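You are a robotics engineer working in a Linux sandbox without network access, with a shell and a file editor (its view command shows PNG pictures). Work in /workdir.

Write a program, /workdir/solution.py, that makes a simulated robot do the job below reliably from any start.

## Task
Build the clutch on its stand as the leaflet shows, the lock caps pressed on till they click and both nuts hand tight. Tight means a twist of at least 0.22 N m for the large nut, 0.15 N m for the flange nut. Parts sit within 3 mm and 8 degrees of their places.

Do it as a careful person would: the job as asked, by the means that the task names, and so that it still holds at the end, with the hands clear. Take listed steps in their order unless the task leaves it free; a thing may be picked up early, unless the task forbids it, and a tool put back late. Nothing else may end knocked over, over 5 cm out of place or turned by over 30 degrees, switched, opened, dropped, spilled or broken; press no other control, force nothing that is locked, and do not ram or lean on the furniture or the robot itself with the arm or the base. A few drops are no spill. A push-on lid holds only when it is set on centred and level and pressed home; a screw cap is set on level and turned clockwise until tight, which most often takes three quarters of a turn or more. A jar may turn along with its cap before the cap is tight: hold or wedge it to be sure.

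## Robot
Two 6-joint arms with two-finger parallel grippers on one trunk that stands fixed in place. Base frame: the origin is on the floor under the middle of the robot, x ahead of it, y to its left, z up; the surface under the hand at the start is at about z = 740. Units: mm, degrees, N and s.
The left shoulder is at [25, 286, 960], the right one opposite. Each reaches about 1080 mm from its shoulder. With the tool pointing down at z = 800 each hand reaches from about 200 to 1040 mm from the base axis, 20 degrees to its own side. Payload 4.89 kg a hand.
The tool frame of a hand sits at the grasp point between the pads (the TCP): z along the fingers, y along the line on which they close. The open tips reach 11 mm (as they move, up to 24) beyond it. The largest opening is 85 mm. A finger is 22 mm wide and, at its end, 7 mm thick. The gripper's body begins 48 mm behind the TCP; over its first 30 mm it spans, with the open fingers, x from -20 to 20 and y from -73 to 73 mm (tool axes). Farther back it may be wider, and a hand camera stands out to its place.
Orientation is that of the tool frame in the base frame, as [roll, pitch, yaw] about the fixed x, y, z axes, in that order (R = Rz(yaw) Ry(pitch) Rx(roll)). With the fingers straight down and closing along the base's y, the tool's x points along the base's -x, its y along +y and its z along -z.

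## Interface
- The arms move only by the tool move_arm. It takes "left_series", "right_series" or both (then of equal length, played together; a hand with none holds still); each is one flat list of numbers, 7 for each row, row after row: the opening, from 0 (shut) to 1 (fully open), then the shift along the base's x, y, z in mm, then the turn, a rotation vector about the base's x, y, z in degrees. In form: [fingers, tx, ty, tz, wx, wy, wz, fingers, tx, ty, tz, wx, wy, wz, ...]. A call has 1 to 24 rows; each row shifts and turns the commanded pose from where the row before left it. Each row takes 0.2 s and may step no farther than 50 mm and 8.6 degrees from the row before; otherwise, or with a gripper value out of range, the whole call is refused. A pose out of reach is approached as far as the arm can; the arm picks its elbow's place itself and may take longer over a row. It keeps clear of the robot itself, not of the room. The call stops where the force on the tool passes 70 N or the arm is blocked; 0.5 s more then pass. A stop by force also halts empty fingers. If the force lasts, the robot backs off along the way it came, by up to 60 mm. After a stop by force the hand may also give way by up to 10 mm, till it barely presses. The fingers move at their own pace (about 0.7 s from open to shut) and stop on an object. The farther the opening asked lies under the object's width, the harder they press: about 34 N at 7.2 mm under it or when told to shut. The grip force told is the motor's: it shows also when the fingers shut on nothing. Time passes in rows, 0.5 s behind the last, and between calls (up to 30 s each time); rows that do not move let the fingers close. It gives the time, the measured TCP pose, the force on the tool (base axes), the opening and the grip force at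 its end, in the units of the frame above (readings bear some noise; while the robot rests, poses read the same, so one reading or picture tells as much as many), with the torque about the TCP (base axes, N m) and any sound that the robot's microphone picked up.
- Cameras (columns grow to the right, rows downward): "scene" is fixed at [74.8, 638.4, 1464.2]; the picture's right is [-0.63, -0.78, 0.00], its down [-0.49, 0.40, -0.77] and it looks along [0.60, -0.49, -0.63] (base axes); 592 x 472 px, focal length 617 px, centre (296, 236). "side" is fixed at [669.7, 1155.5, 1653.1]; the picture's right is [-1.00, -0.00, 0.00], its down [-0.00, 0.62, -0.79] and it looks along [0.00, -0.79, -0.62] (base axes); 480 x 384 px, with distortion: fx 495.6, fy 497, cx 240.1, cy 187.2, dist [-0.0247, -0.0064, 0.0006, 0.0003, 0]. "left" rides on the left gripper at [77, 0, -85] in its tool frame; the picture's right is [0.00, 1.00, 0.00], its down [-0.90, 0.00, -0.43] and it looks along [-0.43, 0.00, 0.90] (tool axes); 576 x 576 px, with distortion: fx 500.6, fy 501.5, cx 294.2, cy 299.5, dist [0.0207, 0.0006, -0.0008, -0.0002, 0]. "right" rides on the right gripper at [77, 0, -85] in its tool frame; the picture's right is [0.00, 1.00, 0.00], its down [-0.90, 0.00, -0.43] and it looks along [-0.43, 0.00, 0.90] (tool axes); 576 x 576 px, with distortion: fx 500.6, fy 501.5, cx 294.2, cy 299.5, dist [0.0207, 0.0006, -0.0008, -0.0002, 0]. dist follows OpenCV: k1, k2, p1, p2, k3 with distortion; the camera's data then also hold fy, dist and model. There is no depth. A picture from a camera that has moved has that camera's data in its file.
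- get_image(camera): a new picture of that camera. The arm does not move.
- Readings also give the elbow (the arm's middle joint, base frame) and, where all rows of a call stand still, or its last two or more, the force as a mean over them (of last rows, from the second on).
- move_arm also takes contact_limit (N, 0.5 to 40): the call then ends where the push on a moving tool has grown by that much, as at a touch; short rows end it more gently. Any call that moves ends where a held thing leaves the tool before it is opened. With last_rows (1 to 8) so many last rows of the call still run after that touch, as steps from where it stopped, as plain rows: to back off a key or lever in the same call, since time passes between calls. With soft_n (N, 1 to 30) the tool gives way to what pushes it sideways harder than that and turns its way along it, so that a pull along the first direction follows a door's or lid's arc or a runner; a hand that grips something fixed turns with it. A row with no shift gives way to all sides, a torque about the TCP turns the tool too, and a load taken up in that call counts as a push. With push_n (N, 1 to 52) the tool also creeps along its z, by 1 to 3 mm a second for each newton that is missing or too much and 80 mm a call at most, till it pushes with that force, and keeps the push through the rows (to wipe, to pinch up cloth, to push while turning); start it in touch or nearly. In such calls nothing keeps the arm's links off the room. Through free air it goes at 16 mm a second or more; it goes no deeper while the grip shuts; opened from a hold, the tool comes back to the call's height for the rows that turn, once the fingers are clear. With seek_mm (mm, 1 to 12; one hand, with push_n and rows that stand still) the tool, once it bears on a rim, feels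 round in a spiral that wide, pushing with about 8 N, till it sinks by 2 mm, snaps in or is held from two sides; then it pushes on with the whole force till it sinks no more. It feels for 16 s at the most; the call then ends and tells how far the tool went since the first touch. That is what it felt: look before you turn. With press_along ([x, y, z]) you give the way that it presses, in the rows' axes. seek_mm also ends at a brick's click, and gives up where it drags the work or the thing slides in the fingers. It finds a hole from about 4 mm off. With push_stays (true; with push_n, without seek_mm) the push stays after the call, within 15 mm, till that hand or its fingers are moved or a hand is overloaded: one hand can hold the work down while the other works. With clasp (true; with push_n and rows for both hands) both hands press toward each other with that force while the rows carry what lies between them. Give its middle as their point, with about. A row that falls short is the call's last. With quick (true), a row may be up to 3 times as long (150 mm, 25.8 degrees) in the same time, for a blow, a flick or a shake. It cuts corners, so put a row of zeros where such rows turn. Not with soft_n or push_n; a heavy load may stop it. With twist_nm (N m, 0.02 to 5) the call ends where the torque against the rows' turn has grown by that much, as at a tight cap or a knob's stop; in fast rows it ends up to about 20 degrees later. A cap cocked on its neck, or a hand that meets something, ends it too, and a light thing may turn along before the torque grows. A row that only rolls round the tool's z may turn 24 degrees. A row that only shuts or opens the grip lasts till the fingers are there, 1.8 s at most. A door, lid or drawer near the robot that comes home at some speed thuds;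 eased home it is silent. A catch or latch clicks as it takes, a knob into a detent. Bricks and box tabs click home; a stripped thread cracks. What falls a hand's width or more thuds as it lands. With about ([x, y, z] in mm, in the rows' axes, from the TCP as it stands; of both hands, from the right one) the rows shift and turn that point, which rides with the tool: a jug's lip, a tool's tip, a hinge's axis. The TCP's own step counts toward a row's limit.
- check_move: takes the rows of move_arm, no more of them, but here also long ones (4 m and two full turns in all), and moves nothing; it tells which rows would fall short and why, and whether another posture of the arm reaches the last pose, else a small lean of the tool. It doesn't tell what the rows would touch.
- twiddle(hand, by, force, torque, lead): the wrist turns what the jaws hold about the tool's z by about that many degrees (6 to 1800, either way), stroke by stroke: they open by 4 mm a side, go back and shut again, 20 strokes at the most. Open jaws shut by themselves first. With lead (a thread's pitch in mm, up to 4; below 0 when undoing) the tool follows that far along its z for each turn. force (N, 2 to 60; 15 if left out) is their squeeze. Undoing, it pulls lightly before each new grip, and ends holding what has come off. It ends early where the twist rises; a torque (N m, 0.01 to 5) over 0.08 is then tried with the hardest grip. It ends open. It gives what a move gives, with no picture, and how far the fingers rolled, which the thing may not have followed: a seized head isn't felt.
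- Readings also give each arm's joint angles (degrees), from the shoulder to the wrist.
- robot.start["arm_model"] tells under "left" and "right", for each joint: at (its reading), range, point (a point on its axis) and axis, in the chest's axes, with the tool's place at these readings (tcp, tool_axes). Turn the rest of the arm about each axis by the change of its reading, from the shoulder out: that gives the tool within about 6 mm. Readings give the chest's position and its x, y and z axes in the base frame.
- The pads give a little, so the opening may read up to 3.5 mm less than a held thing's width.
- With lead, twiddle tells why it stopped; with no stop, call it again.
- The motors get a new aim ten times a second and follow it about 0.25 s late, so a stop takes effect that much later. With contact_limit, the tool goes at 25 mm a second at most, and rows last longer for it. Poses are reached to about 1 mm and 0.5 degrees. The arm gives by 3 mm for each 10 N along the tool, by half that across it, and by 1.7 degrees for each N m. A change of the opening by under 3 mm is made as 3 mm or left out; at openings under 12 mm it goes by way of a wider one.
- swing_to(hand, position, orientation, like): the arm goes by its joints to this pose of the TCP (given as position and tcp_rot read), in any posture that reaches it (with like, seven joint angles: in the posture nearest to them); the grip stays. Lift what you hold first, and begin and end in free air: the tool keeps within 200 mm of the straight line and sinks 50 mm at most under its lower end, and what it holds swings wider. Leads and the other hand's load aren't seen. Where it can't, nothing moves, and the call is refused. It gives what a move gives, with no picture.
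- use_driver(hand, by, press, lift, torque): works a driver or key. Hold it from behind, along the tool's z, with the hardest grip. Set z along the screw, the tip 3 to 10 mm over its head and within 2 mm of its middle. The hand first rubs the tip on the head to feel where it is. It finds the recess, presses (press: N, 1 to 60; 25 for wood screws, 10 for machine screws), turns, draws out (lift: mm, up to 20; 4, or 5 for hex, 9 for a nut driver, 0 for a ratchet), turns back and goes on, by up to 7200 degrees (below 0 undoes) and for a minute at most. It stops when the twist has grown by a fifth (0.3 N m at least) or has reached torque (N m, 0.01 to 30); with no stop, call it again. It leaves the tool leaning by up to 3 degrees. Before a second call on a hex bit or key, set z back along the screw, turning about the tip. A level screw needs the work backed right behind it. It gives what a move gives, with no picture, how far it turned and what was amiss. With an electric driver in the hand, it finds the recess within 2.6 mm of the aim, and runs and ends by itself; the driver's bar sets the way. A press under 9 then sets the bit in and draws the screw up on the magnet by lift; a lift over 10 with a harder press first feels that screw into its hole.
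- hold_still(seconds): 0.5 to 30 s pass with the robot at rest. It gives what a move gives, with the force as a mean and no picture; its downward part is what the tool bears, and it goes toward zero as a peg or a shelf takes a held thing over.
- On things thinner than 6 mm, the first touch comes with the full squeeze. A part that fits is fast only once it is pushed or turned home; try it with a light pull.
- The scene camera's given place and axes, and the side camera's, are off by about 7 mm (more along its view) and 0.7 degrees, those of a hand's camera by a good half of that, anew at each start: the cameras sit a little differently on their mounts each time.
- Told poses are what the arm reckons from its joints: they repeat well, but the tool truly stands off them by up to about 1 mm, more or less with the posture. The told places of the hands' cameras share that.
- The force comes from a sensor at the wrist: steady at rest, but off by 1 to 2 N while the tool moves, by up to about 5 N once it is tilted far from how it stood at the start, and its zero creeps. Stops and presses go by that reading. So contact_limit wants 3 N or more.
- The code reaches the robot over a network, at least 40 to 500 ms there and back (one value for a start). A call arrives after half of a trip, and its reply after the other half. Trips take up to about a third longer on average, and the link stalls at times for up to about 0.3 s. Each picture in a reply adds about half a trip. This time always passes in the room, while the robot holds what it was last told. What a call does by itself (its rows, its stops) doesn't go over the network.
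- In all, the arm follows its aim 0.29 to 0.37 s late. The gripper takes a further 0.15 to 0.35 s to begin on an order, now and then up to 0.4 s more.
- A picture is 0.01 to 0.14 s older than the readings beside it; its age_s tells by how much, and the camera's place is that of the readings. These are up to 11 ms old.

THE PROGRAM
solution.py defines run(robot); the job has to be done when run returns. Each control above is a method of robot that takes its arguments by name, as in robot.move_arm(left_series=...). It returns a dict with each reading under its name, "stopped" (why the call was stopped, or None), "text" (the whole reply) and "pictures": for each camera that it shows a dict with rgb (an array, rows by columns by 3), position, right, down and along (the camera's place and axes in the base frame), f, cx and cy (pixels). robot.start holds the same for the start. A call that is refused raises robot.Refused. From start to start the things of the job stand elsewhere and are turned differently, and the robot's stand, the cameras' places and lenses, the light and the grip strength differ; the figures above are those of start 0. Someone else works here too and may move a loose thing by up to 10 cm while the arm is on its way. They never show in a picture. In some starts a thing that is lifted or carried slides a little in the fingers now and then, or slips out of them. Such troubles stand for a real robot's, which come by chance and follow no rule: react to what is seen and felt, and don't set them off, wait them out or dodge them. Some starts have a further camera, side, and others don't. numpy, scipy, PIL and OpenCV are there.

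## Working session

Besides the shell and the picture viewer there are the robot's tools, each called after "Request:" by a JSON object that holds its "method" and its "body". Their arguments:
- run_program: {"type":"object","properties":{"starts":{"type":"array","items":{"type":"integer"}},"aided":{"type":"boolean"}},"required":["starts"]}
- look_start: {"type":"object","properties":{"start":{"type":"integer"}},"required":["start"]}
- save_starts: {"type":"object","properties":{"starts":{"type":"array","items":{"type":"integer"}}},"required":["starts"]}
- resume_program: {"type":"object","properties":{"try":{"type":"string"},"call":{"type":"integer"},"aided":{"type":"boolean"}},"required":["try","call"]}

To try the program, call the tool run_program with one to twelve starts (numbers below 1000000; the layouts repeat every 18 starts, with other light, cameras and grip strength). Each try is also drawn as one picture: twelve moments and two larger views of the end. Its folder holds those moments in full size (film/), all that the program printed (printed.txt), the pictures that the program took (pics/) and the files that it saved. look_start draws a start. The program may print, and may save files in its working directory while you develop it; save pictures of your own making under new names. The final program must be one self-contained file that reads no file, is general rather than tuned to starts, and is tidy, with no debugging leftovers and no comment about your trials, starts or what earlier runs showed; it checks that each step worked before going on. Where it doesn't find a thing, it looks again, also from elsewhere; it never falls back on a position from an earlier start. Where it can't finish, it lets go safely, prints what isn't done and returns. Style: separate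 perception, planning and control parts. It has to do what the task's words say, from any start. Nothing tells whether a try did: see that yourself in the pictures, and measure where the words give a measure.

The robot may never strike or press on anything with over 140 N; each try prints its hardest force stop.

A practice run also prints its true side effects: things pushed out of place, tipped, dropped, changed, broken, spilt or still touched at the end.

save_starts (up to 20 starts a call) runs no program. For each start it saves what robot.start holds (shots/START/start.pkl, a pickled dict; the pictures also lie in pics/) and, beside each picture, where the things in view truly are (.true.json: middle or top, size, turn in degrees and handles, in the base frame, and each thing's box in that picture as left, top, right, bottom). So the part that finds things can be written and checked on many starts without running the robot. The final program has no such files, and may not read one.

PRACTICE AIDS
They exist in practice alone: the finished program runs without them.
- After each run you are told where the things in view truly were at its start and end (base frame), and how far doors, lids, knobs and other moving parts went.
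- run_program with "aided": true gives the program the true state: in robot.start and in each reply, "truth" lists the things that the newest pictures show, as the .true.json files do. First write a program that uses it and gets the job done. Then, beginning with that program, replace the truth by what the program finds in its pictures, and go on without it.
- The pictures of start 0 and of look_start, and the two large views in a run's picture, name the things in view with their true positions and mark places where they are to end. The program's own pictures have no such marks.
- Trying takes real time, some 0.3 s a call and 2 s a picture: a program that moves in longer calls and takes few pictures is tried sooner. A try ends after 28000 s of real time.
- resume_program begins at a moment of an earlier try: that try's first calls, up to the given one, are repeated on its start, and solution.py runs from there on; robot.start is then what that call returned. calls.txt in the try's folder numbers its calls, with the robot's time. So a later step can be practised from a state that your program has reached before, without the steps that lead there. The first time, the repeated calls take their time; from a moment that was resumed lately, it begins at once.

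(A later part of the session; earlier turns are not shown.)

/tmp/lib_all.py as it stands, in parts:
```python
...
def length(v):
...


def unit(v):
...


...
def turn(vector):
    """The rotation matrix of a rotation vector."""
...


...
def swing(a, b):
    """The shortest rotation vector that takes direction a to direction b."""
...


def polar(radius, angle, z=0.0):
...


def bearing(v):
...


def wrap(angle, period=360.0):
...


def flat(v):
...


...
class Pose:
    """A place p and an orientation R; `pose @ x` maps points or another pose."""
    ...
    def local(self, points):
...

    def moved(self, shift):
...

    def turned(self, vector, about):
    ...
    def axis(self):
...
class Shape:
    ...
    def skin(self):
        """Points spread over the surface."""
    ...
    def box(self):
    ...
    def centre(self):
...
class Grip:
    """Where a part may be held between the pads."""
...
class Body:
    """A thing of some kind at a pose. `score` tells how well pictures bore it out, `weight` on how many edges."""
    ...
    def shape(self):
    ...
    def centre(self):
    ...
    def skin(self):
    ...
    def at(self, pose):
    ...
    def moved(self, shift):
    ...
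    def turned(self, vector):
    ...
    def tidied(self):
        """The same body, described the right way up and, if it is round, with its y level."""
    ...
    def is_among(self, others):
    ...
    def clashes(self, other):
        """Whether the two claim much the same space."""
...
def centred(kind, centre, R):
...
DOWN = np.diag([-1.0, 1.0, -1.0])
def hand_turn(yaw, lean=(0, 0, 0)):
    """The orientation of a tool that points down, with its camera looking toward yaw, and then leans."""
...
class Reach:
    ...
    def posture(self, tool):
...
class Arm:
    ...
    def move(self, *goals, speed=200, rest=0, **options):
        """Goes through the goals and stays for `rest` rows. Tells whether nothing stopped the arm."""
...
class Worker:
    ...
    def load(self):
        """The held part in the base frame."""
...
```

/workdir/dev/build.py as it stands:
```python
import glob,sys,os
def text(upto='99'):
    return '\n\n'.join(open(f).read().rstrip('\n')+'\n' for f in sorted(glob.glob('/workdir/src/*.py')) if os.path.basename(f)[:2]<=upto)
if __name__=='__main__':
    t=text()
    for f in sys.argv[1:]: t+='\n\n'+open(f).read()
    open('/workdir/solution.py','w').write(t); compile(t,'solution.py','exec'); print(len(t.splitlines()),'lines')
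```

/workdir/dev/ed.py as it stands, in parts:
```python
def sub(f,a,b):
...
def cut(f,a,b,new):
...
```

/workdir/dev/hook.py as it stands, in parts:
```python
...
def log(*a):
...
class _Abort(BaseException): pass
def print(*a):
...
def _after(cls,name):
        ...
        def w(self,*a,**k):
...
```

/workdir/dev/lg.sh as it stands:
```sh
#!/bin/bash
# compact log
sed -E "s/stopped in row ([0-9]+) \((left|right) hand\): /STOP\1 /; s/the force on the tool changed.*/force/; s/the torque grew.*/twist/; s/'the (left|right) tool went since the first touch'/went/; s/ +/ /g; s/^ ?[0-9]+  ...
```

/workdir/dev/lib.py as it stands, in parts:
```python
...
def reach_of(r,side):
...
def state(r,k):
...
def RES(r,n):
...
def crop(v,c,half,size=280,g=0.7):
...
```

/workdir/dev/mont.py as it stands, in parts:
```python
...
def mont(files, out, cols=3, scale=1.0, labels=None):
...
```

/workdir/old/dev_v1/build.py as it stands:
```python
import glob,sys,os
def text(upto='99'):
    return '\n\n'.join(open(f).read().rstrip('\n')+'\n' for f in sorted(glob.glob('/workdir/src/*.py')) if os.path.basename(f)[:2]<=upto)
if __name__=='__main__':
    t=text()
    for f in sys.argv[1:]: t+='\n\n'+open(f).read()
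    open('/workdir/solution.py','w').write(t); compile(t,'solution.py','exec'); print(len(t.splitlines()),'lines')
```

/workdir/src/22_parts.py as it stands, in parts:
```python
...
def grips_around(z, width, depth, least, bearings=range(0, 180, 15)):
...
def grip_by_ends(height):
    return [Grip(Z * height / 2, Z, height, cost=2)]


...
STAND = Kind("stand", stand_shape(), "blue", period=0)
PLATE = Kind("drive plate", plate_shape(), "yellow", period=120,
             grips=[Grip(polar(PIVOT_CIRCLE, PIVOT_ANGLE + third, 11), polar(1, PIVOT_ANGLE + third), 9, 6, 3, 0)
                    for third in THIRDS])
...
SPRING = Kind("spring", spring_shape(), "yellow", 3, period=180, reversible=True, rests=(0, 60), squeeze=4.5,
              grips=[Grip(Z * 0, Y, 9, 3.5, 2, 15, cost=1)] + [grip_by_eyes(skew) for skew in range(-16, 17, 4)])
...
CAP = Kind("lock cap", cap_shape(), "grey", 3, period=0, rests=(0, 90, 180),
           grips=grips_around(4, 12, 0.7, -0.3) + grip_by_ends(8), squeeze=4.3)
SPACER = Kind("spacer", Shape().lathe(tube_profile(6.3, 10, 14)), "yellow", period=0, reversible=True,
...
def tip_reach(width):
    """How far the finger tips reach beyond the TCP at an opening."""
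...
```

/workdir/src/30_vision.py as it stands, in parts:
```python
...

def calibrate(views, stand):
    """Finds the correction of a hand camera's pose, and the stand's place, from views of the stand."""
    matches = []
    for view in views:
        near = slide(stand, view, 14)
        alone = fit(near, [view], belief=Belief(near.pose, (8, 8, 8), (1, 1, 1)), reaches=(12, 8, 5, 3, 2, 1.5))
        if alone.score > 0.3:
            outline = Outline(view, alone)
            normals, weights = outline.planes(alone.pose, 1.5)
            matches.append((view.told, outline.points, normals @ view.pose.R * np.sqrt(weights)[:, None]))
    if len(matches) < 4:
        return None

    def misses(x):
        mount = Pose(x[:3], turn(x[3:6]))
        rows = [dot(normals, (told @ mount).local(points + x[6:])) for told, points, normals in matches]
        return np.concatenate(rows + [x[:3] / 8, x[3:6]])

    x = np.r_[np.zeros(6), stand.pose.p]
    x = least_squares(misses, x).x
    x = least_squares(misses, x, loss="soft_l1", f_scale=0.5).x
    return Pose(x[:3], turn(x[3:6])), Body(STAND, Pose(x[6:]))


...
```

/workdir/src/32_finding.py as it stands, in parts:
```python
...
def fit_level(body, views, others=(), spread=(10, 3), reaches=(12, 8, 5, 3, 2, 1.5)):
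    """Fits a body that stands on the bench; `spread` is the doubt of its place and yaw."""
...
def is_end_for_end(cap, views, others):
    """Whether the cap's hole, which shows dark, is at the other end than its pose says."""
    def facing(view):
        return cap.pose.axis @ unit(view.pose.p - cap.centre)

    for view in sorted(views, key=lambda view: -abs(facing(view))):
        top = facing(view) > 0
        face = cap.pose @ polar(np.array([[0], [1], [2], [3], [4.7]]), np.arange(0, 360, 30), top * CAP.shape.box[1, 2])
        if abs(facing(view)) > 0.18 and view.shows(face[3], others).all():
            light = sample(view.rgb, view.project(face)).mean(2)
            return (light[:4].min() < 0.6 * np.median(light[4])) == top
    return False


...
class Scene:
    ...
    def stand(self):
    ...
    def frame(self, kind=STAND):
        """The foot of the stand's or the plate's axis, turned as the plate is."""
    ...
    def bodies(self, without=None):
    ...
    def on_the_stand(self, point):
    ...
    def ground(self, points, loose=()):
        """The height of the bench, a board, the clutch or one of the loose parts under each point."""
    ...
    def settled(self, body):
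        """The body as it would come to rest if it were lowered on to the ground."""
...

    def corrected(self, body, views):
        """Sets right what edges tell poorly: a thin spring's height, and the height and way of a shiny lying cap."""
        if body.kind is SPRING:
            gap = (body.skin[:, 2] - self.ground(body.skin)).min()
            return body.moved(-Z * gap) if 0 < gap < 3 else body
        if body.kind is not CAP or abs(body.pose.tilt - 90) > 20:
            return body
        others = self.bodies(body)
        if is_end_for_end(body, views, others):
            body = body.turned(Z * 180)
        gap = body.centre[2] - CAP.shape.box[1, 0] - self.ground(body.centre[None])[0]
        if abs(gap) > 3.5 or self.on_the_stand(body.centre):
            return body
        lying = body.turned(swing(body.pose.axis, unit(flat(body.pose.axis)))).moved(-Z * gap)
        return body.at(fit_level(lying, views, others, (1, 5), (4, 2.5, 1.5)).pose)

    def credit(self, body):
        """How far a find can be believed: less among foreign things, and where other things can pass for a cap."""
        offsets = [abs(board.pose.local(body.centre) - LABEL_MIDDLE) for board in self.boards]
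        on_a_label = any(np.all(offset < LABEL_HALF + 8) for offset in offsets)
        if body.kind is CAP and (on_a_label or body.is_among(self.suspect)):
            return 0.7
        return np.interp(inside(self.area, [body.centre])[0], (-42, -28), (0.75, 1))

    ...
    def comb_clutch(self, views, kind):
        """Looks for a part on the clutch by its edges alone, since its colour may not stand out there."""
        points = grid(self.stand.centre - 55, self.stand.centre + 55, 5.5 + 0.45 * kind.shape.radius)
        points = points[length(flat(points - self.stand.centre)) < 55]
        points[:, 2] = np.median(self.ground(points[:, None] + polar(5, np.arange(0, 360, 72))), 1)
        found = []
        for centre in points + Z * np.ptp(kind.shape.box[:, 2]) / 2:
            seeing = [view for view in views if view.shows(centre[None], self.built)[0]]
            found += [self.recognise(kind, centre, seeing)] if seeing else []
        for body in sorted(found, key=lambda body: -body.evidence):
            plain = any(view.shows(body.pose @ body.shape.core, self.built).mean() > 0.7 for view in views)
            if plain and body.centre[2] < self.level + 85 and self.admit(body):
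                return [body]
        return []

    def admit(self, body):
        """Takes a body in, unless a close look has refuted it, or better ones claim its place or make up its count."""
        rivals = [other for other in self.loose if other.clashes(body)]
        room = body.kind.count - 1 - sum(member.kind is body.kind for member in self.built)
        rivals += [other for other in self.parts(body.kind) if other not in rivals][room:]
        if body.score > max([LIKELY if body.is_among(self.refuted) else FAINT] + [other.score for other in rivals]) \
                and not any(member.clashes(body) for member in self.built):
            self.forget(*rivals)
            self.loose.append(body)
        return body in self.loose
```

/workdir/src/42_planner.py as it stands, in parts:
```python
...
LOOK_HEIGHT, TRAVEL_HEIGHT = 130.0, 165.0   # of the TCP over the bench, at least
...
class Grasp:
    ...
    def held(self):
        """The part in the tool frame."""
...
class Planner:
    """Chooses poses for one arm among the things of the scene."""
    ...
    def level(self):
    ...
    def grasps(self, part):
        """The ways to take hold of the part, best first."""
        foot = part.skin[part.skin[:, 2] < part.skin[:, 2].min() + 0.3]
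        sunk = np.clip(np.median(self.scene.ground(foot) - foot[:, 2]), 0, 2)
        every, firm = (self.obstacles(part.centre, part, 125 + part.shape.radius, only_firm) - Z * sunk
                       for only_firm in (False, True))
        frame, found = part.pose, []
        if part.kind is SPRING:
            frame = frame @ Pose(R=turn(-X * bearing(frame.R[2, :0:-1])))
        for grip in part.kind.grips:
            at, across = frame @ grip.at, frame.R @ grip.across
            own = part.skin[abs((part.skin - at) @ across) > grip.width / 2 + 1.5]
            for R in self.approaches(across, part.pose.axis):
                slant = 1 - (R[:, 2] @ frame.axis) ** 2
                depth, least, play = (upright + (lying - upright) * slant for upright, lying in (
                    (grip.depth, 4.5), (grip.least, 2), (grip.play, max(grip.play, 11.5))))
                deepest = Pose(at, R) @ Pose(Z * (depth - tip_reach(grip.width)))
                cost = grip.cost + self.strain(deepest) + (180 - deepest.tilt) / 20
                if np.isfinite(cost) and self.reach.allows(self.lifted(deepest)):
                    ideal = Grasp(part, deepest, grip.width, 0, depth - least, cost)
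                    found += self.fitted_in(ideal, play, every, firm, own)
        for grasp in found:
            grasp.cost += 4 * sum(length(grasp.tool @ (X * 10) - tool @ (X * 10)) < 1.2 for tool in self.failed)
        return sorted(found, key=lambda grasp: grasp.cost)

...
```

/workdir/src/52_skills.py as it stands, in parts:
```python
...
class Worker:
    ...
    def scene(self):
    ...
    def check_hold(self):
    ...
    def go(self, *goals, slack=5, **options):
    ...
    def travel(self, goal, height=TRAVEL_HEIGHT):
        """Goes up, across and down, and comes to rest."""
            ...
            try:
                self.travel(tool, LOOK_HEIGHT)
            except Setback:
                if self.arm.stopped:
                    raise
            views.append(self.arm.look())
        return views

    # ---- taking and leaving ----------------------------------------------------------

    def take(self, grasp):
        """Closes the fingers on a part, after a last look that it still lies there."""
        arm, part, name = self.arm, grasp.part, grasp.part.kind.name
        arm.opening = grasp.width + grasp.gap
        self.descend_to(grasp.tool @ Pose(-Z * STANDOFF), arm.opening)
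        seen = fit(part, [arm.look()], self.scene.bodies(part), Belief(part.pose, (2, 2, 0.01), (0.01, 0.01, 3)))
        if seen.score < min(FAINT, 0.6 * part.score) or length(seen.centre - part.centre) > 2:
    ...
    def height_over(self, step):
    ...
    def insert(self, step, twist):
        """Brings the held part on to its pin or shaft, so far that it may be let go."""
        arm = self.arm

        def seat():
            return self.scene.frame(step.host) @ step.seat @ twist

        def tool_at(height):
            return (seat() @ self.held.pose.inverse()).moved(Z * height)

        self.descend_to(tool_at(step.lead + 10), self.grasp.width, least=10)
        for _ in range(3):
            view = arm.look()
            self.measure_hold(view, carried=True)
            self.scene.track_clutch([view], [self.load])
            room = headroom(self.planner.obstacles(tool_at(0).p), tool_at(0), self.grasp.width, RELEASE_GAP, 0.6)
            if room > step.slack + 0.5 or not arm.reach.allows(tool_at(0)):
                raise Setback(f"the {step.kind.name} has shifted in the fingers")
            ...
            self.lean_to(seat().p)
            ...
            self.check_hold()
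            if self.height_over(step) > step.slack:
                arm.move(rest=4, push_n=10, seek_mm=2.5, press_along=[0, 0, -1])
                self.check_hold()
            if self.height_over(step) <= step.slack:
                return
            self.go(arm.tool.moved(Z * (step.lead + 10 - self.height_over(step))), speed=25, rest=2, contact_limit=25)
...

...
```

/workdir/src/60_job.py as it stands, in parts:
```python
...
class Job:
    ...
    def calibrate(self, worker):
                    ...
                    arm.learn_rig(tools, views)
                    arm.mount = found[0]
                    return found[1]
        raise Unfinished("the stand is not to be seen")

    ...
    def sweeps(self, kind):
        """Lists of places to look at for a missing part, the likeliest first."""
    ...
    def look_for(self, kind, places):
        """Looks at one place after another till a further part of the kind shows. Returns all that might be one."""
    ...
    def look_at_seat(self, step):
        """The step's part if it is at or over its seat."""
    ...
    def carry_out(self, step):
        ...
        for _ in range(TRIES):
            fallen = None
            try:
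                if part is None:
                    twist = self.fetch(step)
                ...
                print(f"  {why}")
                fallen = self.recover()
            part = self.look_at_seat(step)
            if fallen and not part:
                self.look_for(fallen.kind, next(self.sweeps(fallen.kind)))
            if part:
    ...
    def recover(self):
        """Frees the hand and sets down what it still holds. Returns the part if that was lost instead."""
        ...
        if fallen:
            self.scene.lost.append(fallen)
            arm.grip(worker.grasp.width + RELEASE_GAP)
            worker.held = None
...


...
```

```bash
cd /workdir; cp -r src old/src_033; cat > /tmp/e.py <<'EOF'
from ed import *
# 1: end for end at any tilt
cut('32_finding.py','    def corrected(self','    def credit(','''    def gap_under(self, body):
        return (body.skin[:, 2] - self.ground(body.skin)).min()

    def corrected(self, body, views):
        """Sets right what edges tell poorly: a thin spring's height, and the way and height of a shiny cap."""
        if body.kind is SPRING:
            gap = self.gap_under(body)
            return body.moved(-Z * gap) if 0 < gap < 3 else body
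        if body.kind is not CAP:
            return body
        others = self.bodies(body)
        if is_end_for_end(body, views, others):
            body = body.turned(body.pose.R[:, 1] * 180).tidied()
        gap = body.centre[2] - CAP.shape.box[1, 0] - self.ground(body.centre[None])[0]
        if abs(body.pose.tilt - 90) > 20 or abs(gap) > 3.5 or self.on_the_stand(body.centre):
            return body
        lying = body.turned(swing(body.pose.axis, unit(flat(body.pose.axis)))).moved(-Z * gap)
        return body.at(fit_level(lying, views, others, (1, 5), (4, 2.5, 1.5)).pose)

''')
sub('32_finding.py','< 0.6 * np.median(light[4])','< 0.52 * np.median(light[4])')
# 6: phantoms
sub('32_finding.py','if plain and body.centre[2] < self.level + 85 and self.admit(body):','if plain and body.centre[2] < self.level + 85 and self.gap_under(body) < 2.5 and self.admit(body):')
sub('32_finding.py','and not any(member.clashes(body) for member in self.built):','and not body.is_among(self.built) and not any(member.clashes(body) for member in self.built):')
# 5: makeshift grips
sub('42_planner.py','slant = 1 - (R[:, 2] @ frame.axis) ** 2','slant = (R[:, 0] @ frame.axis) ** 2')
sub('22_parts.py','''    return [Grip(Z * height / 2, Z, height, cost=2)]
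''','''    return [Grip(Z * height / 2, Z, height, least=-2.5, play=9, cost=2)]


def grips_by_brim(width, height):
    """Makeshifts for a round part that stands in a narrow place."""
    return [Grip(Z * z, polar(1, across), width, 1.5, 0, play=10.5, cost=8)
            for z in (1.8, height - 1.8) for across in range(0, 180, 15)]
''')
sub('22_parts.py','grips=grips_around(4, 12, 0.7, -0.3) + grip_by_ends(8), squeeze=4.3)','grips=grips_around(4, 12, 0.7, -0.3) + grip_by_ends(8) + grips_by_brim(12, 8), squeeze=4.3)')
# 3: touch
sub('30_vision.py','''def calibrate(views, stand):
    """Finds the correction of a hand camera's pose, and the stand's place, from views of the stand."""''','''def calibrate(views, stand, level=None):
    """Finds the correction of a hand camera's pose, and the stand's place, from views of it and maybe its level."""''')
sub('30_vision.py','''        return np.concatenate(rows + [x[:3] / 8, x[3:6]])''','''        return np.concatenate(rows + [x[:3] / 8, x[3:6], [100 * (x[8] - level) if level else 0]])''')
sub('52_skills.py','''    # ---- taking and leaving ---''','''    def feel_level(self, stand):
        """The height of the bench as a touch on the tip of the shaft tells it, if that is believable."""
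        arm, over = self.arm, stand.pose.p + Z * (STAND.shape.box[1, 2] + tip_reach(0))
        tool = Pose(over, hand_turn(arm.reach.posture(Pose(over, DOWN)).heading))
        arm.opening = 0
        self.travel(tool.moved(Z * 8), LOOK_HEIGHT)
        arm.move(tool.moved(-Z * 3), speed=10, contact_limit=4)
        arm.move(rest=6, push_n=7)
        error = arm.tool.p[2] - over[2]
        self.go(tool.moved(Z * 15), speed=50, slack=10)
        return stand.pose.p[2] + error if abs(error) < 3 else None

    # ---- taking and leaving ---''')
sub('60_job.py','''                    arm.mount = found[0]
                    return found[1]''','''                    arm.mount, stand = calibrate(views, stand, worker.feel_level(found[1]))
                    return stand''')
# 4: lost at the seat
sub('60_job.py','''            fallen = None
            try:
                if part is None:''','''            left = Body(step.kind, self.scene.frame(step.host) @ step.seat)
            try:
                if part is None:''')
sub('60_job.py','''                fallen = self.recover()
            part = self.look_at_seat(step)
            if fallen and not part:
                self.look_for(fallen.kind, next(self.sweeps(fallen.kind)))''','''                left = self.recover()
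            part = self.look_at_seat(step)
            if left and not part:
                self.scene.lost.append(left)
                self.look_for(left.kind, next(self.sweeps(left.kind)))''')
sub('60_job.py','''            self.scene.lost.append(fallen)
''','')
# 2: no seek without room
sub('52_skills.py','''            if self.height_over(step) > step.slack:
                arm.move(rest=4, push_n=10, seek_mm=2.5, press_along=[0, 0, -1])
                self.check_hold()
            if self.height_over(step) <= step.slack:
                return''','''            if self.height_over(step) > step.slack and step.lead - room > 3:
                arm.move(rest=4, push_n=10, seek_mm=2.5, press_along=[0, 0, -1])
                self.check_hold()
            if self.height_over(step) <= max(step.slack, room):
                return''')
EOF
dev/py /tmp/e.py
cat >> dev/hook.py <<'EOF'
@_after(Worker,'feel_level')
def _(w,r,st): log('  FELT',w.arm.side,r and '%.2f'%(r-st.pose.p[2]),st.pose.p,w.arm.force)
@_after(Job,'calibrate')
def _(j,r,w): log('  CAL',r.pose.p)
EOF
cat > /tmp/a.py <<'EOF'
from lib import *
from multiprocessing import Pool
R=(32,58)
sc,S=state(R,13);sc.loose=[]
pl=Planner(reach_of(R,'right'),sc);f=sc.frame(PLATE)
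def one(k):
    rng=np.random.default_rng(k)
    while 1:
        rest=[0,180,90][k%3];zone=(k//3)%2
        r=rng.uniform(43.2,45) if zone==0 else rng.uniform(12,42)
        b=centred(CAP,f@polar(r,rng.uniform(0,360),100),turn(Z*rng.uniform(0,360))@turn(X*rest))
        b=b.moved(-Z*sc.gap_under(b));s=sc.settled(b)
        if length(s.centre-b.centre)<0.4: break
    b=b.tidied();t=time.time();g=pl.grasps(b);t=time.time()-t;g=list(islice(filter(pl.open_above,g),1))
    l=f.local(b.centre)
    return zone,rest,len(g),'r %.0f a %.0f z %.0f t %.1f'%(length(l[:2]),wrap(bearing(l)-43,120),l[2],t),g and 'w %.0f cost %.1f lean %.0f gap %d'%(g[0].width,g[0].cost,180-g[0].tool.tilt,g[0].gap)+str(g[0].held.centre)
with Pool(os.cpu_count()) as p: L=p.map(one,range(90))
for l in sorted(L,key=lambda l:l[:3]): print(*l)
EOF
nproc; time dev/py /tmp/a.py
```

```text
2
0 0 1 r 44 a 54 z 60 t 4.5 w 12 cost 13.4 lean 18 gap 6[11.17 -0.   25.25]
0 0 1 r 44 a -39 z 60 t 3.7 w 12 cost 13.2 lean 18 gap 6[11.17 -0.01 25.1 ]
0 0 1 r 44 a 58 z 60 t 5.0 w 12 cost 13.2 lean 10 gap 6[-10.88  -0.01  25.61]
0 0 1 r 44 a -25 z 60 t 3.9 w 12 cost 15.9 lean 10 gap 4[-9.39  0.   25.79]
0 0 1 r 44 a -17 z 60 t 3.7 w 12 cost 17.7 lean 30 gap 4[11.59 -0.01 25.68]
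0 0 1 r 44 a -4 z 68 t 2.2 w 12 cost 0.0 lean 0 gap 10[-0.01 -0.   23.8 ]
0 0 1 r 44 a -20 z 60 t 3.5 w 12 cost 14.1 lean 18 gap 6[11.17 -0.01 26.38]
0 0 1 r 44 a -30 z 60 t 3.7 w 12 cost 11.6 lean 10 gap 10[10.88 -0.01 26.55]
0 0 1 r 44 a 51 z 60 t 3.5 w 12 cost 13.5 lean 10 gap 6[-10.89   0.01  25.7 ]
0 0 1 r 44 a 24 z 60 t 3.6 w 12 cost 14.5 lean 18 gap 6[11.18 -0.01 26.33]
0 0 1 r 44 a -33 z 60 t 4.7 w 12 cost 13.6 lean 18 gap 6[-11.18  -0.01  25.01]
0 0 1 r 45 a -34 z 60 t 3.6 w 12 cost 13.4 lean 18 gap 6[-11.19   0.    25.12]
0 0 1 r 45 a -41 z 60 t 3.5 w 12 cost 16.4 lean 18 gap 4[-11.18  -0.01  24.93]
0 0 1 r 44 a 46 z 60 t 3.4 w 12 cost 13.4 lean 18 gap 6[-11.18  -0.01  25.2 ]
0 0 1 r 45 a 41 z 60 t 3.9 w 12 cost 13.5 lean 18 gap 6[-11.18  -0.01  25.35]
0 90 0 r 45 a -33 z 62 t 1.8 []
0 90 0 r 44 a -16 z 62 t 1.7 []
0 90 0 r 43 a 50 z 62 t 1.9 []
0 90 0 r 45 a -37 z 62 t 1.7 []
0 90 0 r 44 a -14 z 62 t 2.1 []
0 90 0 r 44 a 40 z 62 t 2.1 []
0 90 0 r 44 a 20 z 62 t 2.0 []
0 90 1 r 44 a -56 z 62 t 1.3 w 12 cost 8.6 lean 30 gap 4[10.5  -0.   20.96]
0 90 1 r 44 a -48 z 62 t 1.3 w 8 cost 14.7 lean 30 gap 4[-7.5   0.   26.94]
0 90 1 r 44 a 41 z 62 t 1.8 w 8 cost 12.1 lean 18 gap 4[-0.   0.  26.9]
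0 90 1 r 43 a 43 z 62 t 1.8 w 8 cost 10.3 lean 10 gap 6[ 6.   -0.   26.78]
0 90 1 r 44 a 47 z 62 t 1.8 w 12 cost 9.9 lean 33 gap 4[10.5   0.   22.29]
0 90 1 r 43 a 37 z 62 t 1.7 w 8 cost 12.4 lean 18 gap 4[ 0.    0.   26.81]
0 90 1 r 44 a -52 z 62 t 2.0 w 8 cost 10.0 lean 18 gap 6[ 3.    0.   26.96]
0 90 1 r 45 a -36 z 62 t 1.7 w 12 cost 17.0 lean 30 gap 4[-12.41  -0.    19.66]
0 180 0 r 45 a -19 z 60 t 4.1 []
0 180 0 r 44 a -27 z 60 t 4.0 []
0 180 0 r 45 a -17 z 60 t 3.5 []
0 180 1 r 44 a 59 z 60 t 4.1 w 12 cost 15.8 lean 10 gap 4[-10.88   0.01  25.07]
0 180 1 r 44 a 40 z 60 t 3.5 w 12 cost 13.3 lean 18 gap 6[-11.19  -0.01  25.09]
0 180 1 r 45 a 25 z 60 t 4.9 w 12 cost 16.3 lean 18 gap 4[-11.19  -0.    25.18]
0 180 1 r 44 a 50 z 60 t 3.3 w 12 cost 13.6 lean 18 gap 6[-11.18   0.01  25.36]
0 180 1 r 43 a -43 z 60 t 3.5 w 12 cost 13.6 lean 18 gap 6[-11.18   0.01  25.13]
0 180 1 r 44 a -45 z 60 t 3.3 w 12 cost 16.3 lean 18 gap 4[-11.17   0.01  24.92]
0 180 1 r 44 a 51 z 60 t 3.5 w 12 cost 11.9 lean 18 gap 10[-11.18  -0.01  25.59]
0 180 1 r 45 a 30 z 60 t 3.5 w 12 cost 16.1 lean 18 gap 4[-11.18   0.01  24.81]
0 180 1 r 44 a -42 z 60 t 5.0 w 12 cost 13.6 lean 18 gap 6[-11.19  -0.    25.27]
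0 180 1 r 44 a 3 z 68 t 2.3 w 12 cost 0.0 lean 0 gap 10[ 0.   -0.01 23.8 ]
0 180 1 r 44 a -54 z 60 t 3.3 w 12 cost 10.8 lean 10 gap 10[10.89  0.   25.38]
0 180 1 r 44 a 34 z 60 t 3.8 w 12 cost 13.4 lean 18 gap 6[-11.19  -0.    25.25]
1 0 0 r 15 a 42 z 51 t 7.1 []
1 0 0 r 13 a 43 z 51 t 6.9 []
1 0 0 r 15 a -56 z 51 t 6.9 []
1 0 0 r 12 a 29 z 51 t 6.2 []
1 0 0 r 25 a 42 z 58 t 4.9 []
1 0 0 r 26 a 40 z 58 t 4.3 []
1 0 0 r 12 a -52 z 51 t 6.5 []
1 0 0 r 27 a 44 z 58 t 4.4 []
1 0 0 r 42 a 15 z 60 t 3.8 []
1 0 0 r 12 a -14 z 51 t 7.8 []
1 0 0 r 25 a 33 z 58 t 4.3 []
1 0 1 r 38 a 48 z 60 t 4.6 w 12 cost 12.1 lean 30 gap 10[11.6  -0.01 24.68]
1 0 1 r 25 a -22 z 68 t 2.7 w 12 cost 0.0 lean 0 gap 10[-0.01 -0.   23.8 ]
1 0 1 r 41 a -23 z 60 t 3.7 w 12 cost 16.1 lean 18 gap 4[-9.69 -0.   25.41]
1 0 1 r 26 a -9 z 68 t 2.7 w 12 cost 0.0 lean 0 gap 10[-0.01 -0.   23.8 ]
1 90 0 r 42 a -48 z 62 t 2.2 []
1 90 0 r 16 a 17 z 53 t 3.1 []
1 90 0 r 15 a -44 z 53 t 2.1 []
1 90 0 r 15 a -48 z 53 t 2.5 []
1 90 0 r 14 a 19 z 53 t 2.6 []
1 90 0 r 41 a 51 z 62 t 1.5 []
1 90 0 r 15 a -55 z 53 t 2.5 []
1 90 0 r 14 a 7 z 53 t 2.7 []
1 90 0 r 12 a -53 z 53 t 2.7 []
1 90 0 r 13 a 24 z 53 t 2.7 []
1 90 0 r 13 a 8 z 53 t 3.0 []
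1 90 0 r 41 a -28 z 62 t 1.7 []
1 90 0 r 16 a 23 z 53 t 2.6 []
1 90 0 r 17 a 15 z 53 t 4.1 []
1 90 1 r 41 a -34 z 62 t 1.9 w 8 cost 13.7 lean 18 gap 4[-7.5  0.  26.9]
1 180 0 r 14 a 56 z 51 t 6.1 []
1 180 0 r 12 a 31 z 51 t 7.2 []
1 180 0 r 14 a -34 z 51 t 5.4 []
1 180 0 r 39 a -15 z 60 t 3.7 []
1 180 0 r 12 a 35 z 51 t 5.4 []
1 180 0 r 14 a -31 z 51 t 6.4 []
1 180 1 r 41 a 32 z 60 t 4.6 w 12 cost 13.5 lean 18 gap 6[ 8.17  0.01 26.12]
1 180 1 r 42 a -44 z 60 t 4.4 w 12 cost 12.0 lean 18 gap 10[-11.17  -0.    25.99]
1 180 1 r 26 a -44 z 68 t 3.3 w 12 cost 0.0 lean 0 gap 10[ 0.01  0.01 23.8 ]
1 180 1 r 38 a 36 z 60 t 3.9 w 12 cost 11.5 lean 30 gap 10[10.09 -0.01 24.3 ]
1 180 1 r 40 a 29 z 60 t 3.6 w 12 cost 13.2 lean 10 gap 6[-9.38 -0.01 25.75]
1 180 1 r 40 a 25 z 60 t 3.8 w 12 cost 14.2 lean 18 gap 6[-9.67  0.   26.33]
1 180 1 r 23 a -22 z 68 t 2.9 w 12 cost 0.0 lean 0 gap 10[ 0.01  0.   23.8 ]
1 180 1 r 29 a -55 z 68 t 3.5 w 12 cost 0.0 lean 0 gap 10[ 0.01  0.01 23.8 ]
1 180 1 r 42 a 25 z 60 t 3.2 w 12 cost 13.7 lean 18 gap 6[-9.68  0.01 26.33]
real	2m50.879s
user	5m20.632s
sys	0m0.312s
```

```bash
cd /workdir; sed -i 's/least=-2.5, play=9, cost=2/least=-3.2, play=9, cost=2/' src/22_parts.py
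cat > /tmp/b.py <<'EOF'
from lib import *
for f in('up','lying2'):
    L=pickle.load(open('/tmp/%s.pkl'%f,'rb'));out=[];ims=[];lab=[]
    for R,n in L:
        vs,b,t=RES(R,n);sc=vs[0].scene;c=sc.corrected(b,vs)
        fl=c.pose.axis@b.pose.axis<0
        if fl: out.append((R,n,round(b.pose.tilt),round(c.pose.tilt),round(b.score,2)))
        if fl and f=='up':
            for v in vs: ims.append(crop(v,b.centre,14,160));lab.append('%s %d %d>%d'%(R[1],n,b.pose.tilt,c.pose.tilt))
    print(f,len(L),out)
    if ims: mont(ims,'/workdir/view/a.png',8,labels=lab)
EOF
dev/py /tmp/b.py; printf 'PATIENCE=12\nUNTIL=0\n' > /tmp/t0.py; cd dev; python3 build.py hook.py /tmp/t0.py
```

```text
2318 linesTraceback (most recent call last):
  File "/tmp/b.py", line 5, in <module>
    vs,b,t=RES(R,n);sc=vs[0].scene;c=sc.corrected(b,vs)
           ~~~^^^^^
  File "/workdir/dev/lib.py", line 44, in RES
    t=pickle.load(open(rundir(r)+'/r%03d.pkl'%n,'rb'));return [V(r,k) for k in t[0]],_B(t[1]),t
                  ~~~~^^^^^^^^^^^^^^^^^^^^^^^^^^^^^^^
FileNotFoundError: [Errno 2] No such file or directory: '/workdir/runs/033_start67/r487.pkl'
```

Request:
{"method": "run_program", "body": {"starts": [68,44,41,61,74]}}

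```text
start 68: the program ran to its end; ended at 145 s after 60 calls; force stops 0; side effects: none; picture: runs/034_start68/film.png
truly, at the start (base frame, mm): clutch stand middle [808.0, -6.0, 787.0], turned -175.0 degrees; drive plate middle [780.0, 218.0, 777.0], turned -92.0 degrees; clutch drum middle [838.0, 375.0, 771.0], turned 145.0 degrees; retaining ring middle [637.0, 430.0, 754.0], turned -69.0 degrees; brass spacer middle [732.0, 107.0, 747.0], turned -64.0 degrees; thick washer middle [599.0, 256.0, 761.0], turned -92.0 degrees; clutch shoe middle [789.0, -148.0, 762.0], turned 55.0 degrees; rubber damper middle [597.0, -174.0, 755.0], turned -59.0 degrees; clutch spring middle [661.0, -390.0, 753.0], turned 94.0 degrees; clutch shoe middle [818.0, -230.0, 762.0], turned 100.0 degrees; rubber damper middle [779.0, -284.0, 755.0], turned 135.0 degrees; clutch spring middle [663.0, -303.0, 753.0], turned 132.0 degrees; clutch shoe middle [770.0, -351.0, 762.0], turned 118.0 degrees; rubber damper middle [791.0, -430.0, 746.0], turned -22.0 degrees; clutch spring middle [562.0, -418.0, 753.0], turned -19.0 degrees; large nut middle [634.0, 276.0, 754.0], turned -4.0 degrees
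truly, at the end (base frame, mm): clutch stand middle [808.0, -6.0, 787.0], turned -175.0 degrees; drive plate middle [780.0, 218.0, 777.0], turned -92.0 degrees; clutch drum middle [838.0, 375.0, 771.0], turned 145.0 degrees; retaining ring middle [637.0, 430.0, 754.0], turned -69.0 degrees; brass spacer middle [732.0, 107.0, 747.0], turned -64.0 degrees; thick washer middle [599.0, 256.0, 761.0], turned -92.0 degrees; clutch shoe middle [789.0, -148.0, 762.0], turned 55.0 degrees; rubber damper middle [597.0, -174.0, 755.0], turned -59.0 degrees; clutch spring middle [661.0, -390.0, 753.0], turned 94.0 degrees; clutch shoe middle [818.0, -230.0, 762.0], turned 100.0 degrees; rubber damper middle [779.0, -284.0, 755.0], turned 135.0 degrees; clutch spring middle [663.0, -303.0, 753.0], turned 132.0 degrees; clutch shoe middle [770.0, -351.0, 762.0], turned 118.0 degrees; rubber damper middle [791.0, -430.0, 746.0], turned -22.0 degrees; clutch spring middle [562.0, -418.0, 753.0], turned -19.0 degrees; large nut middle [634.0, 276.0, 754.0], turned -4.0 degrees
cannot go on: Unfinished('enough')
not done: drive plate, large nut, damper, damper, damper, shoe, shoe, shoe, spring, spring, spring, retaining ring, lock cap, lock cap, lock cap, spacer, drum, washer, flange nut

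start 44: the program ran to its end; ended at 134 s after 60 calls; force stops 0; side effects: none; picture: runs/034_start44/film.png
truly, at the start (base frame, mm): clutch stand middle [606.0, -114.0, 787.0], turned 57.0 degrees; drive plate middle [629.0, 161.0, 777.0], turned -84.0 degrees; clutch drum middle [614.0, 304.0, 771.0], turned -84.0 degrees; retaining ring middle [448.0, 329.0, 754.0], turned 160.0 degrees; brass spacer middle [516.0, 28.0, 747.0], turned -85.0 degrees; thick washer middle [445.0, 174.0, 761.0], turned -84.0 degrees; clutch shoe middle [636.0, -288.0, 762.0], turned -90.0 degrees; rubber damper middle [447.0, -232.0, 746.0], turned 30.0 degrees; clutch spring middle [571.0, -264.0, 753.0], turned 85.0 degrees; clutch shoe middle [616.0, -377.0, 762.0], turned -102.0 degrees; rubber damper middle [424.0, -406.0, 755.0], turned 57.0 degrees; clutch spring middle [418.0, -351.0, 753.0], turned 141.0 degrees; clutch shoe middle [636.0, -458.0, 762.0], turned -90.0 degrees; rubber damper middle [643.0, -530.0, 746.0], turned -20.0 degrees; clutch spring middle [475.0, -497.0, 753.0], turned 29.0 degrees; large nut middle [706.0, 195.0, 752.0], turned -21.0 degrees
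truly, at the end (base frame, mm): clutch stand middle [606.0, -114.0, 787.0], turned 57.0 degrees; drive plate middle [629.0, 161.0, 777.0], turned -84.0 degrees; clutch drum middle [614.0, 304.0, 771.0], turned -84.0 degrees; retaining ring middle [448.0, 329.0, 754.0], turned 160.0 degrees; brass spacer middle [516.0, 28.0, 747.0], turned -85.0 degrees; thick washer middle [445.0, 174.0, 761.0], turned -84.0 degrees; clutch shoe middle [636.0, -288.0, 762.0], turned -90.0 degrees; rubber damper middle [447.0, -232.0, 746.0], turned 30.0 degrees; clutch spring middle [571.0, -264.0, 753.0], turned 85.0 degrees; clutch shoe middle [616.0, -377.0, 762.0], turned -102.0 degrees; rubber damper middle [424.0, -406.0, 755.0], turned 57.0 degrees; clutch spring middle [418.0, -351.0, 753.0], turned 141.0 degrees; clutch shoe middle [636.0, -458.0, 762.0], turned -90.0 degrees; rubber damper middle [643.0, -530.0, 746.0], turned -20.0 degrees; clutch spring middle [475.0, -497.0, 753.0], turned 29.0 degrees; large nut middle [706.0, 195.0, 752.0], turned -21.0 degrees
cannot go on: Unfinished('enough')
not done: drive plate, large nut, damper, damper, damper, shoe, shoe, shoe, spring, spring, spring, retaining ring, lock cap, lock cap, lock cap, spacer, drum, washer, flange nut

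start 41: the program ran to its end; ended at 149 s after 60 calls; force stops 0; side effects: none; picture: runs/034_start41/film.png
truly, at the start (base frame, mm): clutch stand middle [603.0, -29.0, 787.0], turned 90.0 degrees; drive plate middle [740.0, 197.0, 777.0], turned -92.0 degrees; clutch drum middle [745.0, 341.0, 771.0], turned -92.0 degrees; retaining ring middle [597.0, 427.0, 752.0], turned 119.0 degrees; brass spacer middle [629.0, 78.0, 747.0], turned -62.0 degrees; thick washer middle [559.0, 234.0, 761.0], turned -92.0 degrees; clutch shoe middle [781.0, -242.0, 762.0], turned 170.0 degrees; rubber damper middle [640.0, -436.0, 755.0], turned -96.0 degrees; clutch spring middle [628.0, -202.0, 753.0], turned 145.0 degrees; clutch shoe middle [693.0, -275.0, 762.0], turned -122.0 degrees; rubber damper middle [578.0, -247.0, 755.0], turned 84.0 degrees; clutch spring middle [553.0, -339.0, 753.0], turned 31.0 degrees; clutch shoe middle [723.0, -437.0, 762.0], turned -45.0 degrees; rubber damper middle [645.0, -410.0, 755.0], turned -90.0 degrees; clutch spring middle [482.0, -348.0, 747.0], turned 129.0 degrees; large nut middle [584.0, 280.0, 754.0], turned 134.0 degrees
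truly, at the end (base frame, mm): clutch stand middle [603.0, -29.0, 787.0], turned 90.0 degrees; drive plate middle [740.0, 197.0, 777.0], turned -92.0 degrees; clutch drum middle [745.0, 341.0, 771.0], turned -92.0 degrees; retaining ring middle [597.0, 427.0, 752.0], turned 119.0 degrees; brass spacer middle [629.0, 78.0, 747.0], turned -62.0 degrees; thick washer middle [559.0, 234.0, 761.0], turned -92.0 degrees; clutch shoe middle [781.0, -242.0, 762.0], turned 170.0 degrees; rubber damper middle [640.0, -436.0, 755.0], turned -96.0 degrees; clutch spring middle [628.0, -202.0, 753.0], turned 145.0 degrees; clutch shoe middle [693.0, -275.0, 762.0], turned -122.0 degrees; rubber damper middle [578.0, -247.0, 755.0], turned 84.0 degrees; clutch spring middle [553.0, -339.0, 753.0], turned 31.0 degrees; clutch shoe middle [723.0, -437.0, 762.0], turned -45.0 degrees; rubber damper middle [645.0, -410.0, 755.0], turned -90.0 degrees; clutch spring middle [482.0, -348.0, 747.0], turned 129.0 degrees; large nut middle [584.0, 280.0, 754.0], turned 134.0 degrees
cannot go on: Unfinished('enough')
not done: drive plate, large nut, damper, damper, damper, shoe, shoe, shoe, spring, spring, spring, retaining ring, lock cap, lock cap, lock cap, spacer, drum, washer, flange nut

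start 61: the program ran to its end; ended at 130 s after 60 calls; force stops 0; side effects: none; picture: runs/034_start61/film.png
truly, at the start (base frame, mm): clutch stand middle [797.0, 25.0, 787.0], turned 46.0 degrees; drive plate middle [858.0, 240.0, 777.0], turned -92.0 degrees; clutch drum middle [941.0, 388.0, 771.0], turned -4.0 degrees; retaining ring middle [743.0, 465.0, 753.0], turned -49.0 degrees; brass spacer middle [750.0, 210.0, 756.0], turned -92.0 degrees; thick washer middle [678.0, 277.0, 761.0], turned -92.0 degrees; clutch shoe middle [863.0, -160.0, 762.0], turned 139.0 degrees; rubber damper middle [636.0, -258.0, 746.0], turned -111.0 degrees; clutch spring middle [692.0, -422.0, 744.0], turned 1.0 degrees; clutch shoe middle [873.0, -273.0, 762.0], turned -145.0 degrees; rubber damper middle [682.0, -219.0, 755.0], turned -1.0 degrees; clutch spring middle [726.0, -250.0, 753.0], turned -109.0 degrees; clutch shoe middle [869.0, -355.0, 762.0], turned 92.0 degrees; rubber damper middle [912.0, -438.0, 746.0], turned 23.0 degrees; clutch spring middle [777.0, -408.0, 753.0], turned 113.0 degrees; large nut middle [738.0, 343.0, 754.0], turned 109.0 degrees
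truly, at the end (base frame, mm): clutch stand middle [797.0, 25.0, 787.0], turned 46.0 degrees; drive plate middle [858.0, 240.0, 777.0], turned -92.0 degrees; clutch drum middle [941.0, 388.0, 771.0], turned -4.0 degrees; retaining ring middle [743.0, 465.0, 753.0], turned -49.0 degrees; brass spacer middle [750.0, 210.0, 756.0], turned -92.0 degrees; thick washer middle [678.0, 277.0, 761.0], turned -92.0 degrees; clutch shoe middle [863.0, -160.0, 762.0], turned 139.0 degrees; rubber damper middle [636.0, -258.0, 746.0], turned -111.0 degrees; clutch spring middle [692.0, -422.0, 744.0], turned 1.0 degrees; clutch shoe middle [873.0, -273.0, 762.0], turned -145.0 degrees; rubber damper middle [682.0, -219.0, 755.0], turned -1.0 degrees; clutch spring middle [726.0, -250.0, 753.0], turned -109.0 degrees; clutch shoe middle [869.0, -355.0, 762.0], turned 92.0 degrees; clutch spring middle [777.0, -408.0, 753.0], turned 113.0 degrees; large nut middle [738.0, 343.0, 754.0], turned 109.0 degrees; flange nut middle [670.0, 189.0, 755.0], turned 167.0 degrees
cannot go on: Unfinished('enough')
not done: drive plate, large nut, damper, damper, damper, shoe, shoe, shoe, spring, spring, spring, retaining ring, lock cap, lock cap, lock cap, spacer, drum, washer, flange nut

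start 74: the program ran to its end; ended at 162 s after 60 calls; force stops 0; side effects: none; picture: runs/034_start74/film.png
truly, at the start (base frame, mm): clutch stand middle [549.0, -54.0, 787.0], turned -73.0 degrees; drive plate middle [632.0, 198.0, 777.0], turned -90.0 degrees; clutch drum middle [662.0, 361.0, 771.0], turned -114.0 degrees; retaining ring middle [480.0, 377.0, 754.0], turned 57.0 degrees; brass spacer middle [619.0, 68.0, 747.0], turned 68.0 degrees; thick washer middle [450.0, 230.0, 761.0], turned -90.0 degrees; clutch shoe middle [636.0, -238.0, 762.0], turned -90.0 degrees; rubber damper middle [690.0, -181.0, 746.0], turned -67.0 degrees; clutch spring middle [494.0, -469.0, 753.0], turned 33.0 degrees; clutch shoe middle [670.0, -296.0, 762.0], turned 83.0 degrees; rubber damper middle [538.0, -269.0, 755.0], turned -124.0 degrees; clutch spring middle [572.0, -338.0, 753.0], turned -107.0 degrees; clutch shoe middle [625.0, -507.0, 753.0], turned -104.0 degrees; rubber damper middle [616.0, -428.0, 755.0], turned -25.0 degrees; clutch spring middle [421.0, -193.0, 753.0], turned -142.0 degrees; large nut middle [532.0, 193.0, 754.0], turned -35.0 degrees
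truly, at the end (base frame, mm): clutch stand middle [549.0, -54.0, 787.0], turned -73.0 degrees; drive plate middle [632.0, 198.0, 777.0], turned -90.0 degrees; clutch drum middle [662.0, 361.0, 771.0], turned -114.0 degrees; retaining ring middle [480.0, 377.0, 754.0], turned 57.0 degrees; brass spacer middle [619.0, 68.0, 747.0], turned 68.0 degrees; thick washer middle [450.0, 230.0, 761.0], turned -90.0 degrees; clutch shoe middle [636.0, -238.0, 762.0], turned -90.0 degrees; rubber damper middle [690.0, -181.0, 746.0], turned -67.0 degrees; clutch spring middle [494.0, -469.0, 753.0], turned 33.0 degrees; clutch shoe middle [670.0, -296.0, 762.0], turned 83.0 degrees; rubber damper middle [538.0, -269.0, 755.0], turned -124.0 degrees; clutch spring middle [572.0, -338.0, 753.0], turned -107.0 degrees; clutch shoe middle [625.0, -507.0, 753.0], turned -104.0 degrees; rubber damper middle [616.0, -428.0, 755.0], turned -25.0 degrees; clutch spring middle [421.0, -193.0, 753.0], turned -142.0 degrees; large nut middle [532.0, 193.0, 754.0], turned -35.0 degrees
cannot go on: Unfinished('enough')
not done: drive plate, large nut, damper, damper, damper, shoe, shoe, shoe, spring, spring, spring, retaining ring, lock cap, lock cap, lock cap, spacer, drum, washer, flange nut
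```

```bash
cd /workdir; for s in 68 44 41 61 74; do echo == $s; W=150 dev/lg.sh 034_start$s | grep -E "FELT|CAL|send|offset" | cut -c1-140; done
cat > /tmp/b.py <<'EOF'
from lib import *
ims=[];lab=[]
for f in('up','lying2'):
    L=pickle.load(open('/tmp/%s.pkl'%f,'rb'));out=[]
    for R,n in L:
        if R[0]==33: continue
        vs,b,t=RES(R,n);sc=vs[0].scene;c=sc.corrected(b,vs)
        fl=c.pose.axis@b.pose.axis<0
        if fl: out.append((R,n,round(b.pose.tilt),round(c.pose.tilt),round(b.score,2)))
        if fl:
            for v in vs: ims.append(crop(v,b.centre,14,160));lab.append('%s %d %d>%d'%(R[1],n,b.pose.tilt,c.pose.tilt))
    print(f,len(L),out)
if ims: mont(ims,'/workdir/view/a.png',8,labels=lab)
EOF
dev/py /tmp/b.py
```

```text
== 68
39 c17 send {cl: 4} p [807.21 -6.08 857.41] roll 0.1 F [-0.9 -0.3 1.4] T [0.06 -0.12 0. ] w 0.0 STOP6 force
42 c18 send {'push_n': 7} p [807.21 -6.08 857.41] roll 0.1 F [-2.1 -1.1 6.3] T [0.05 -0.1 0. ] w 0.0 
43 c19 FELT right 0.63 [807.89 -5.85 739.06] [-0.1 -0.2 0.6]
43 c19 CAL [807.87 -5.85 739.69]
61 c29 board shoe parts board c(699.3 -280.2 750.59) yaw 0.0 tilt 0.0 s 0.64 mount [0.55 -1.94 2.2 ] offset [0. 0. 0.] bias [0.29 0.28 0.09]
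110 c46 send {cl: 4} p [808.71 -6.23 857.56] roll -0.1 F [1. 0.1 0.5] T [-0.01 0.08 0.01] w 0.0 STOP6 force
112 c47 send {'push_n': 7} p [808.71 -6.23 857.46] roll -0.1 F [-0.7 1. 7.4] T [0.02 0.12 0. ] w 0.0 
113 c48 FELT left -0.67 [808.65 -6.44 740.41] [0.3 0.7 -0.5]
113 c48 CAL [808.66 -6.44 739.74]
132 c58 board drum parts board c(699.4 292.3 752.84) yaw -1.9 tilt 0.0 s 0.63 mount [1.62 -2.5 2.83] offset [-0.8 0.59 -0.05] bias [-0.21 0.
== 44
37 c17 send {cl: 4} p [607.06 -113.81 858.37] roll -0.3 F [0.1 -0.2 1.1] T [0.04 0.01 0.02] w 0.0 STOP6 force
39 c18 send {'push_n': 7} p [607.06 -113.81 858.27] roll -0.4 F [-1.4 -0.7 7.2] T [0. 0.08 0.02] w 0.0 
40 c19 FELT right -0.46 [606.43 -114.46 741.02] [0. -0.1 -0.5]
40 c19 CAL [606.44 -114.45 740.56]
57 c29 board shoe parts board c(549.5 -380.7 751.46) yaw -0.1 tilt 0.0 s 0.63 mount [-1.06 -0.56 -0.78] offset [0. 0. 0.] bias [0.54 0.11 -0
100 c46 send {cl: 4} p [605.61 -114.47 857.95] roll 0.2 F [0.2 0.3 0.2] T [-0.09 -0.06 0.01] w 0.0 STOP6 force
102 c47 send {'push_n': 7} p [605.41 -114.47 857.95] roll 0.2 F [-1.4 2. 7.7] T [-0.06 0.04 0.01] w 0.0 
103 c48 FELT left -0.38 [605.72 -115.09 740.61] [-1.1 -0.2 -1.3]
103 c48 CAL [605.73 -115.09 740.23]
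121 c58 board drum parts board c(540.6 223.1 753.71) yaw 5.9 tilt 0.0 s 0.64 mount [-1.91 2.45 1.88] offset [0.7 0.63 0.32] bias [0.39 1.07 
== 41
41 c17 send {cl: 4} p [602.55 -28.47 857.05] roll 0.1 F [0.1 -0.9 2.1] T [0.12 0.01 0.03] w 0.0 STOP6 force
43 c18 send {'push_n': 7} p [602.55 -28.37 856.95] roll 0.1 F [-1.8 -1.6 8.2] T [0.1 -0.02 0.02] w 0.0 
45 c19 FELT right -0.67 [603. -28.45 739.9 ] [0. 0.3 0.7]
45 c19 CAL [603. -28.46 739.24]
64 c29 board shoe parts board c(650.2 -329.8 750.14) yaw -0.0 tilt 0.0 s 0.64 mount [-0.24 1.01 -0.97] offset [0. 0. 0.] bias [-0.15 -0.23 0
113 c46 send {cl: 4} p [602.24 -27.99 856.12] roll -0.3 F [0.4 0. 0.8] T [0. 0.08 0.02] w 0.0 STOP7 force
115 c47 send {'push_n': 7} p [602.24 -28.09 856.02] roll -0.3 F [-0.7 3.7 7.3] T [0.1 0.08 0.01] w 0.0 
116 c48 FELT left -0.33 [601.68 -28.57 738.63] [0. -0.4 0.3]
116 c48 CAL [601.68 -28.57 738.3 ]
136 c58 board drum parts board c(660.9 271.5 752.39) yaw -1.6 tilt 0.0 s 0.55 mount [-0.34 -0.35 -5.14] offset [1.32 0.11 0.94] bias [0.56 -
== 61
38 c18 send {'push_n': 7} p [796.74 25.15 857.66] roll -0.1 F [-3.2 0.2 6. ] T [0.02 0.03 0.01] w 0.0 
39 c19 FELT right -0.90 [796.44 24.41 740.84] [0.4 0. -0.1]
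39 c19 CAL [796.48 24.42 739.95]
56 c29 board shoe parts board c(807.9 -276.0 750.85) yaw -1.4 tilt 0.0 s 0.67 mount [3.72 -0.82 -1.24] offset [0. 0. 0.] bias [-0.14 0.45 -0
100 c46 send {cl: 4} p [798.42 24.15 857.61] roll 0.0 F [0.1 -0.1 0.7] T [0.02 0.01 0. ] w 0.0 STOP6 force
102 c47 send {'push_n': 7} p [798.42 24.25 857.61] roll -0.1 F [-1.8 1. 7.1] T [0.08 -0.03 0.01] w 0.0 
103 c48 FELT left 0.31 [797.65 24.56 739.59] [-0.2 0.3 -0.3]
103 c48 CAL [797.64 24.56 739.9 ]
118 c58 board drum parts board c(778.6 314.0 753.10) yaw -1.9 tilt 0.0 s 0.62 mount [2.4 -0.49 -7.13] offset [-1.17 -0.14 0.05] bias [-1.02 
== 74
45 c17 send {cl: 4} p [549.06 -54.51 857.03] roll 0.0 F [0.4 0.2 1.5] T [-0.03 0.07 0. ] w 0.0 STOP6 force
48 c18 send {'push_n': 7} p [548.96 -54.51 856.93] roll 0.0 F [-1.6 -1. 8. ] T [-0.03 0.06 0. ] w 0.0 
49 c19 FELT right 0.06 [548.37 -54.04 739.15] [-0.3 0.6 0.1]
49 c19 CAL [548.37 -54.04 739.21]
71 c29 board shoe parts board c(549.2 -329.4 750.11) yaw -0.0 tilt 0.0 s 0.60 mount [-1.35 1.45 10.03] offset [0. 0. 0.] bias [-0.46 -0.29 -
124 c46 send {cl: 4} p [547.86 -53.68 857.17] roll 0.3 F [0.1 0.4 0.8] T [-0.05 0.02 0.02] w 0.0 STOP6 force
127 c47 send {'push_n': 7} p [547.86 -53.68 857.17] roll 0.3 F [-1.1 1.6 6.7] T [-0.01 0.08 0.01] w 0.0 
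128 c48 FELT left -0.22 [547.96 -53.34 739.67] [0.2 0.5 -0.6]
128 c48 CAL [547.97 -53.34 739.46]
150 c58 board drum parts board c(549.8 270.3 752.36) yaw 0.1 tilt 0.0 s 0.59 mount [-1.4 0.31 1.51] offset [0.41 -0.7 -0.25] bias [0.24 -0.8
up 97 [((24, 14), 978, 0, 180, np.float64(0.59))]
lying2 22 [((26, 5), 113, 90, 90, np.float64(0.52)), ((27, 44), 514, 90, 90, np.float64(0.52)), ((28, 41), 486, 90, 90, np.float64(0.57)), ((32, 58), 518, 90, 90, np.float64(0.55)), ((32, 58), 552, 90, 90, np.float64(0.52))]
```

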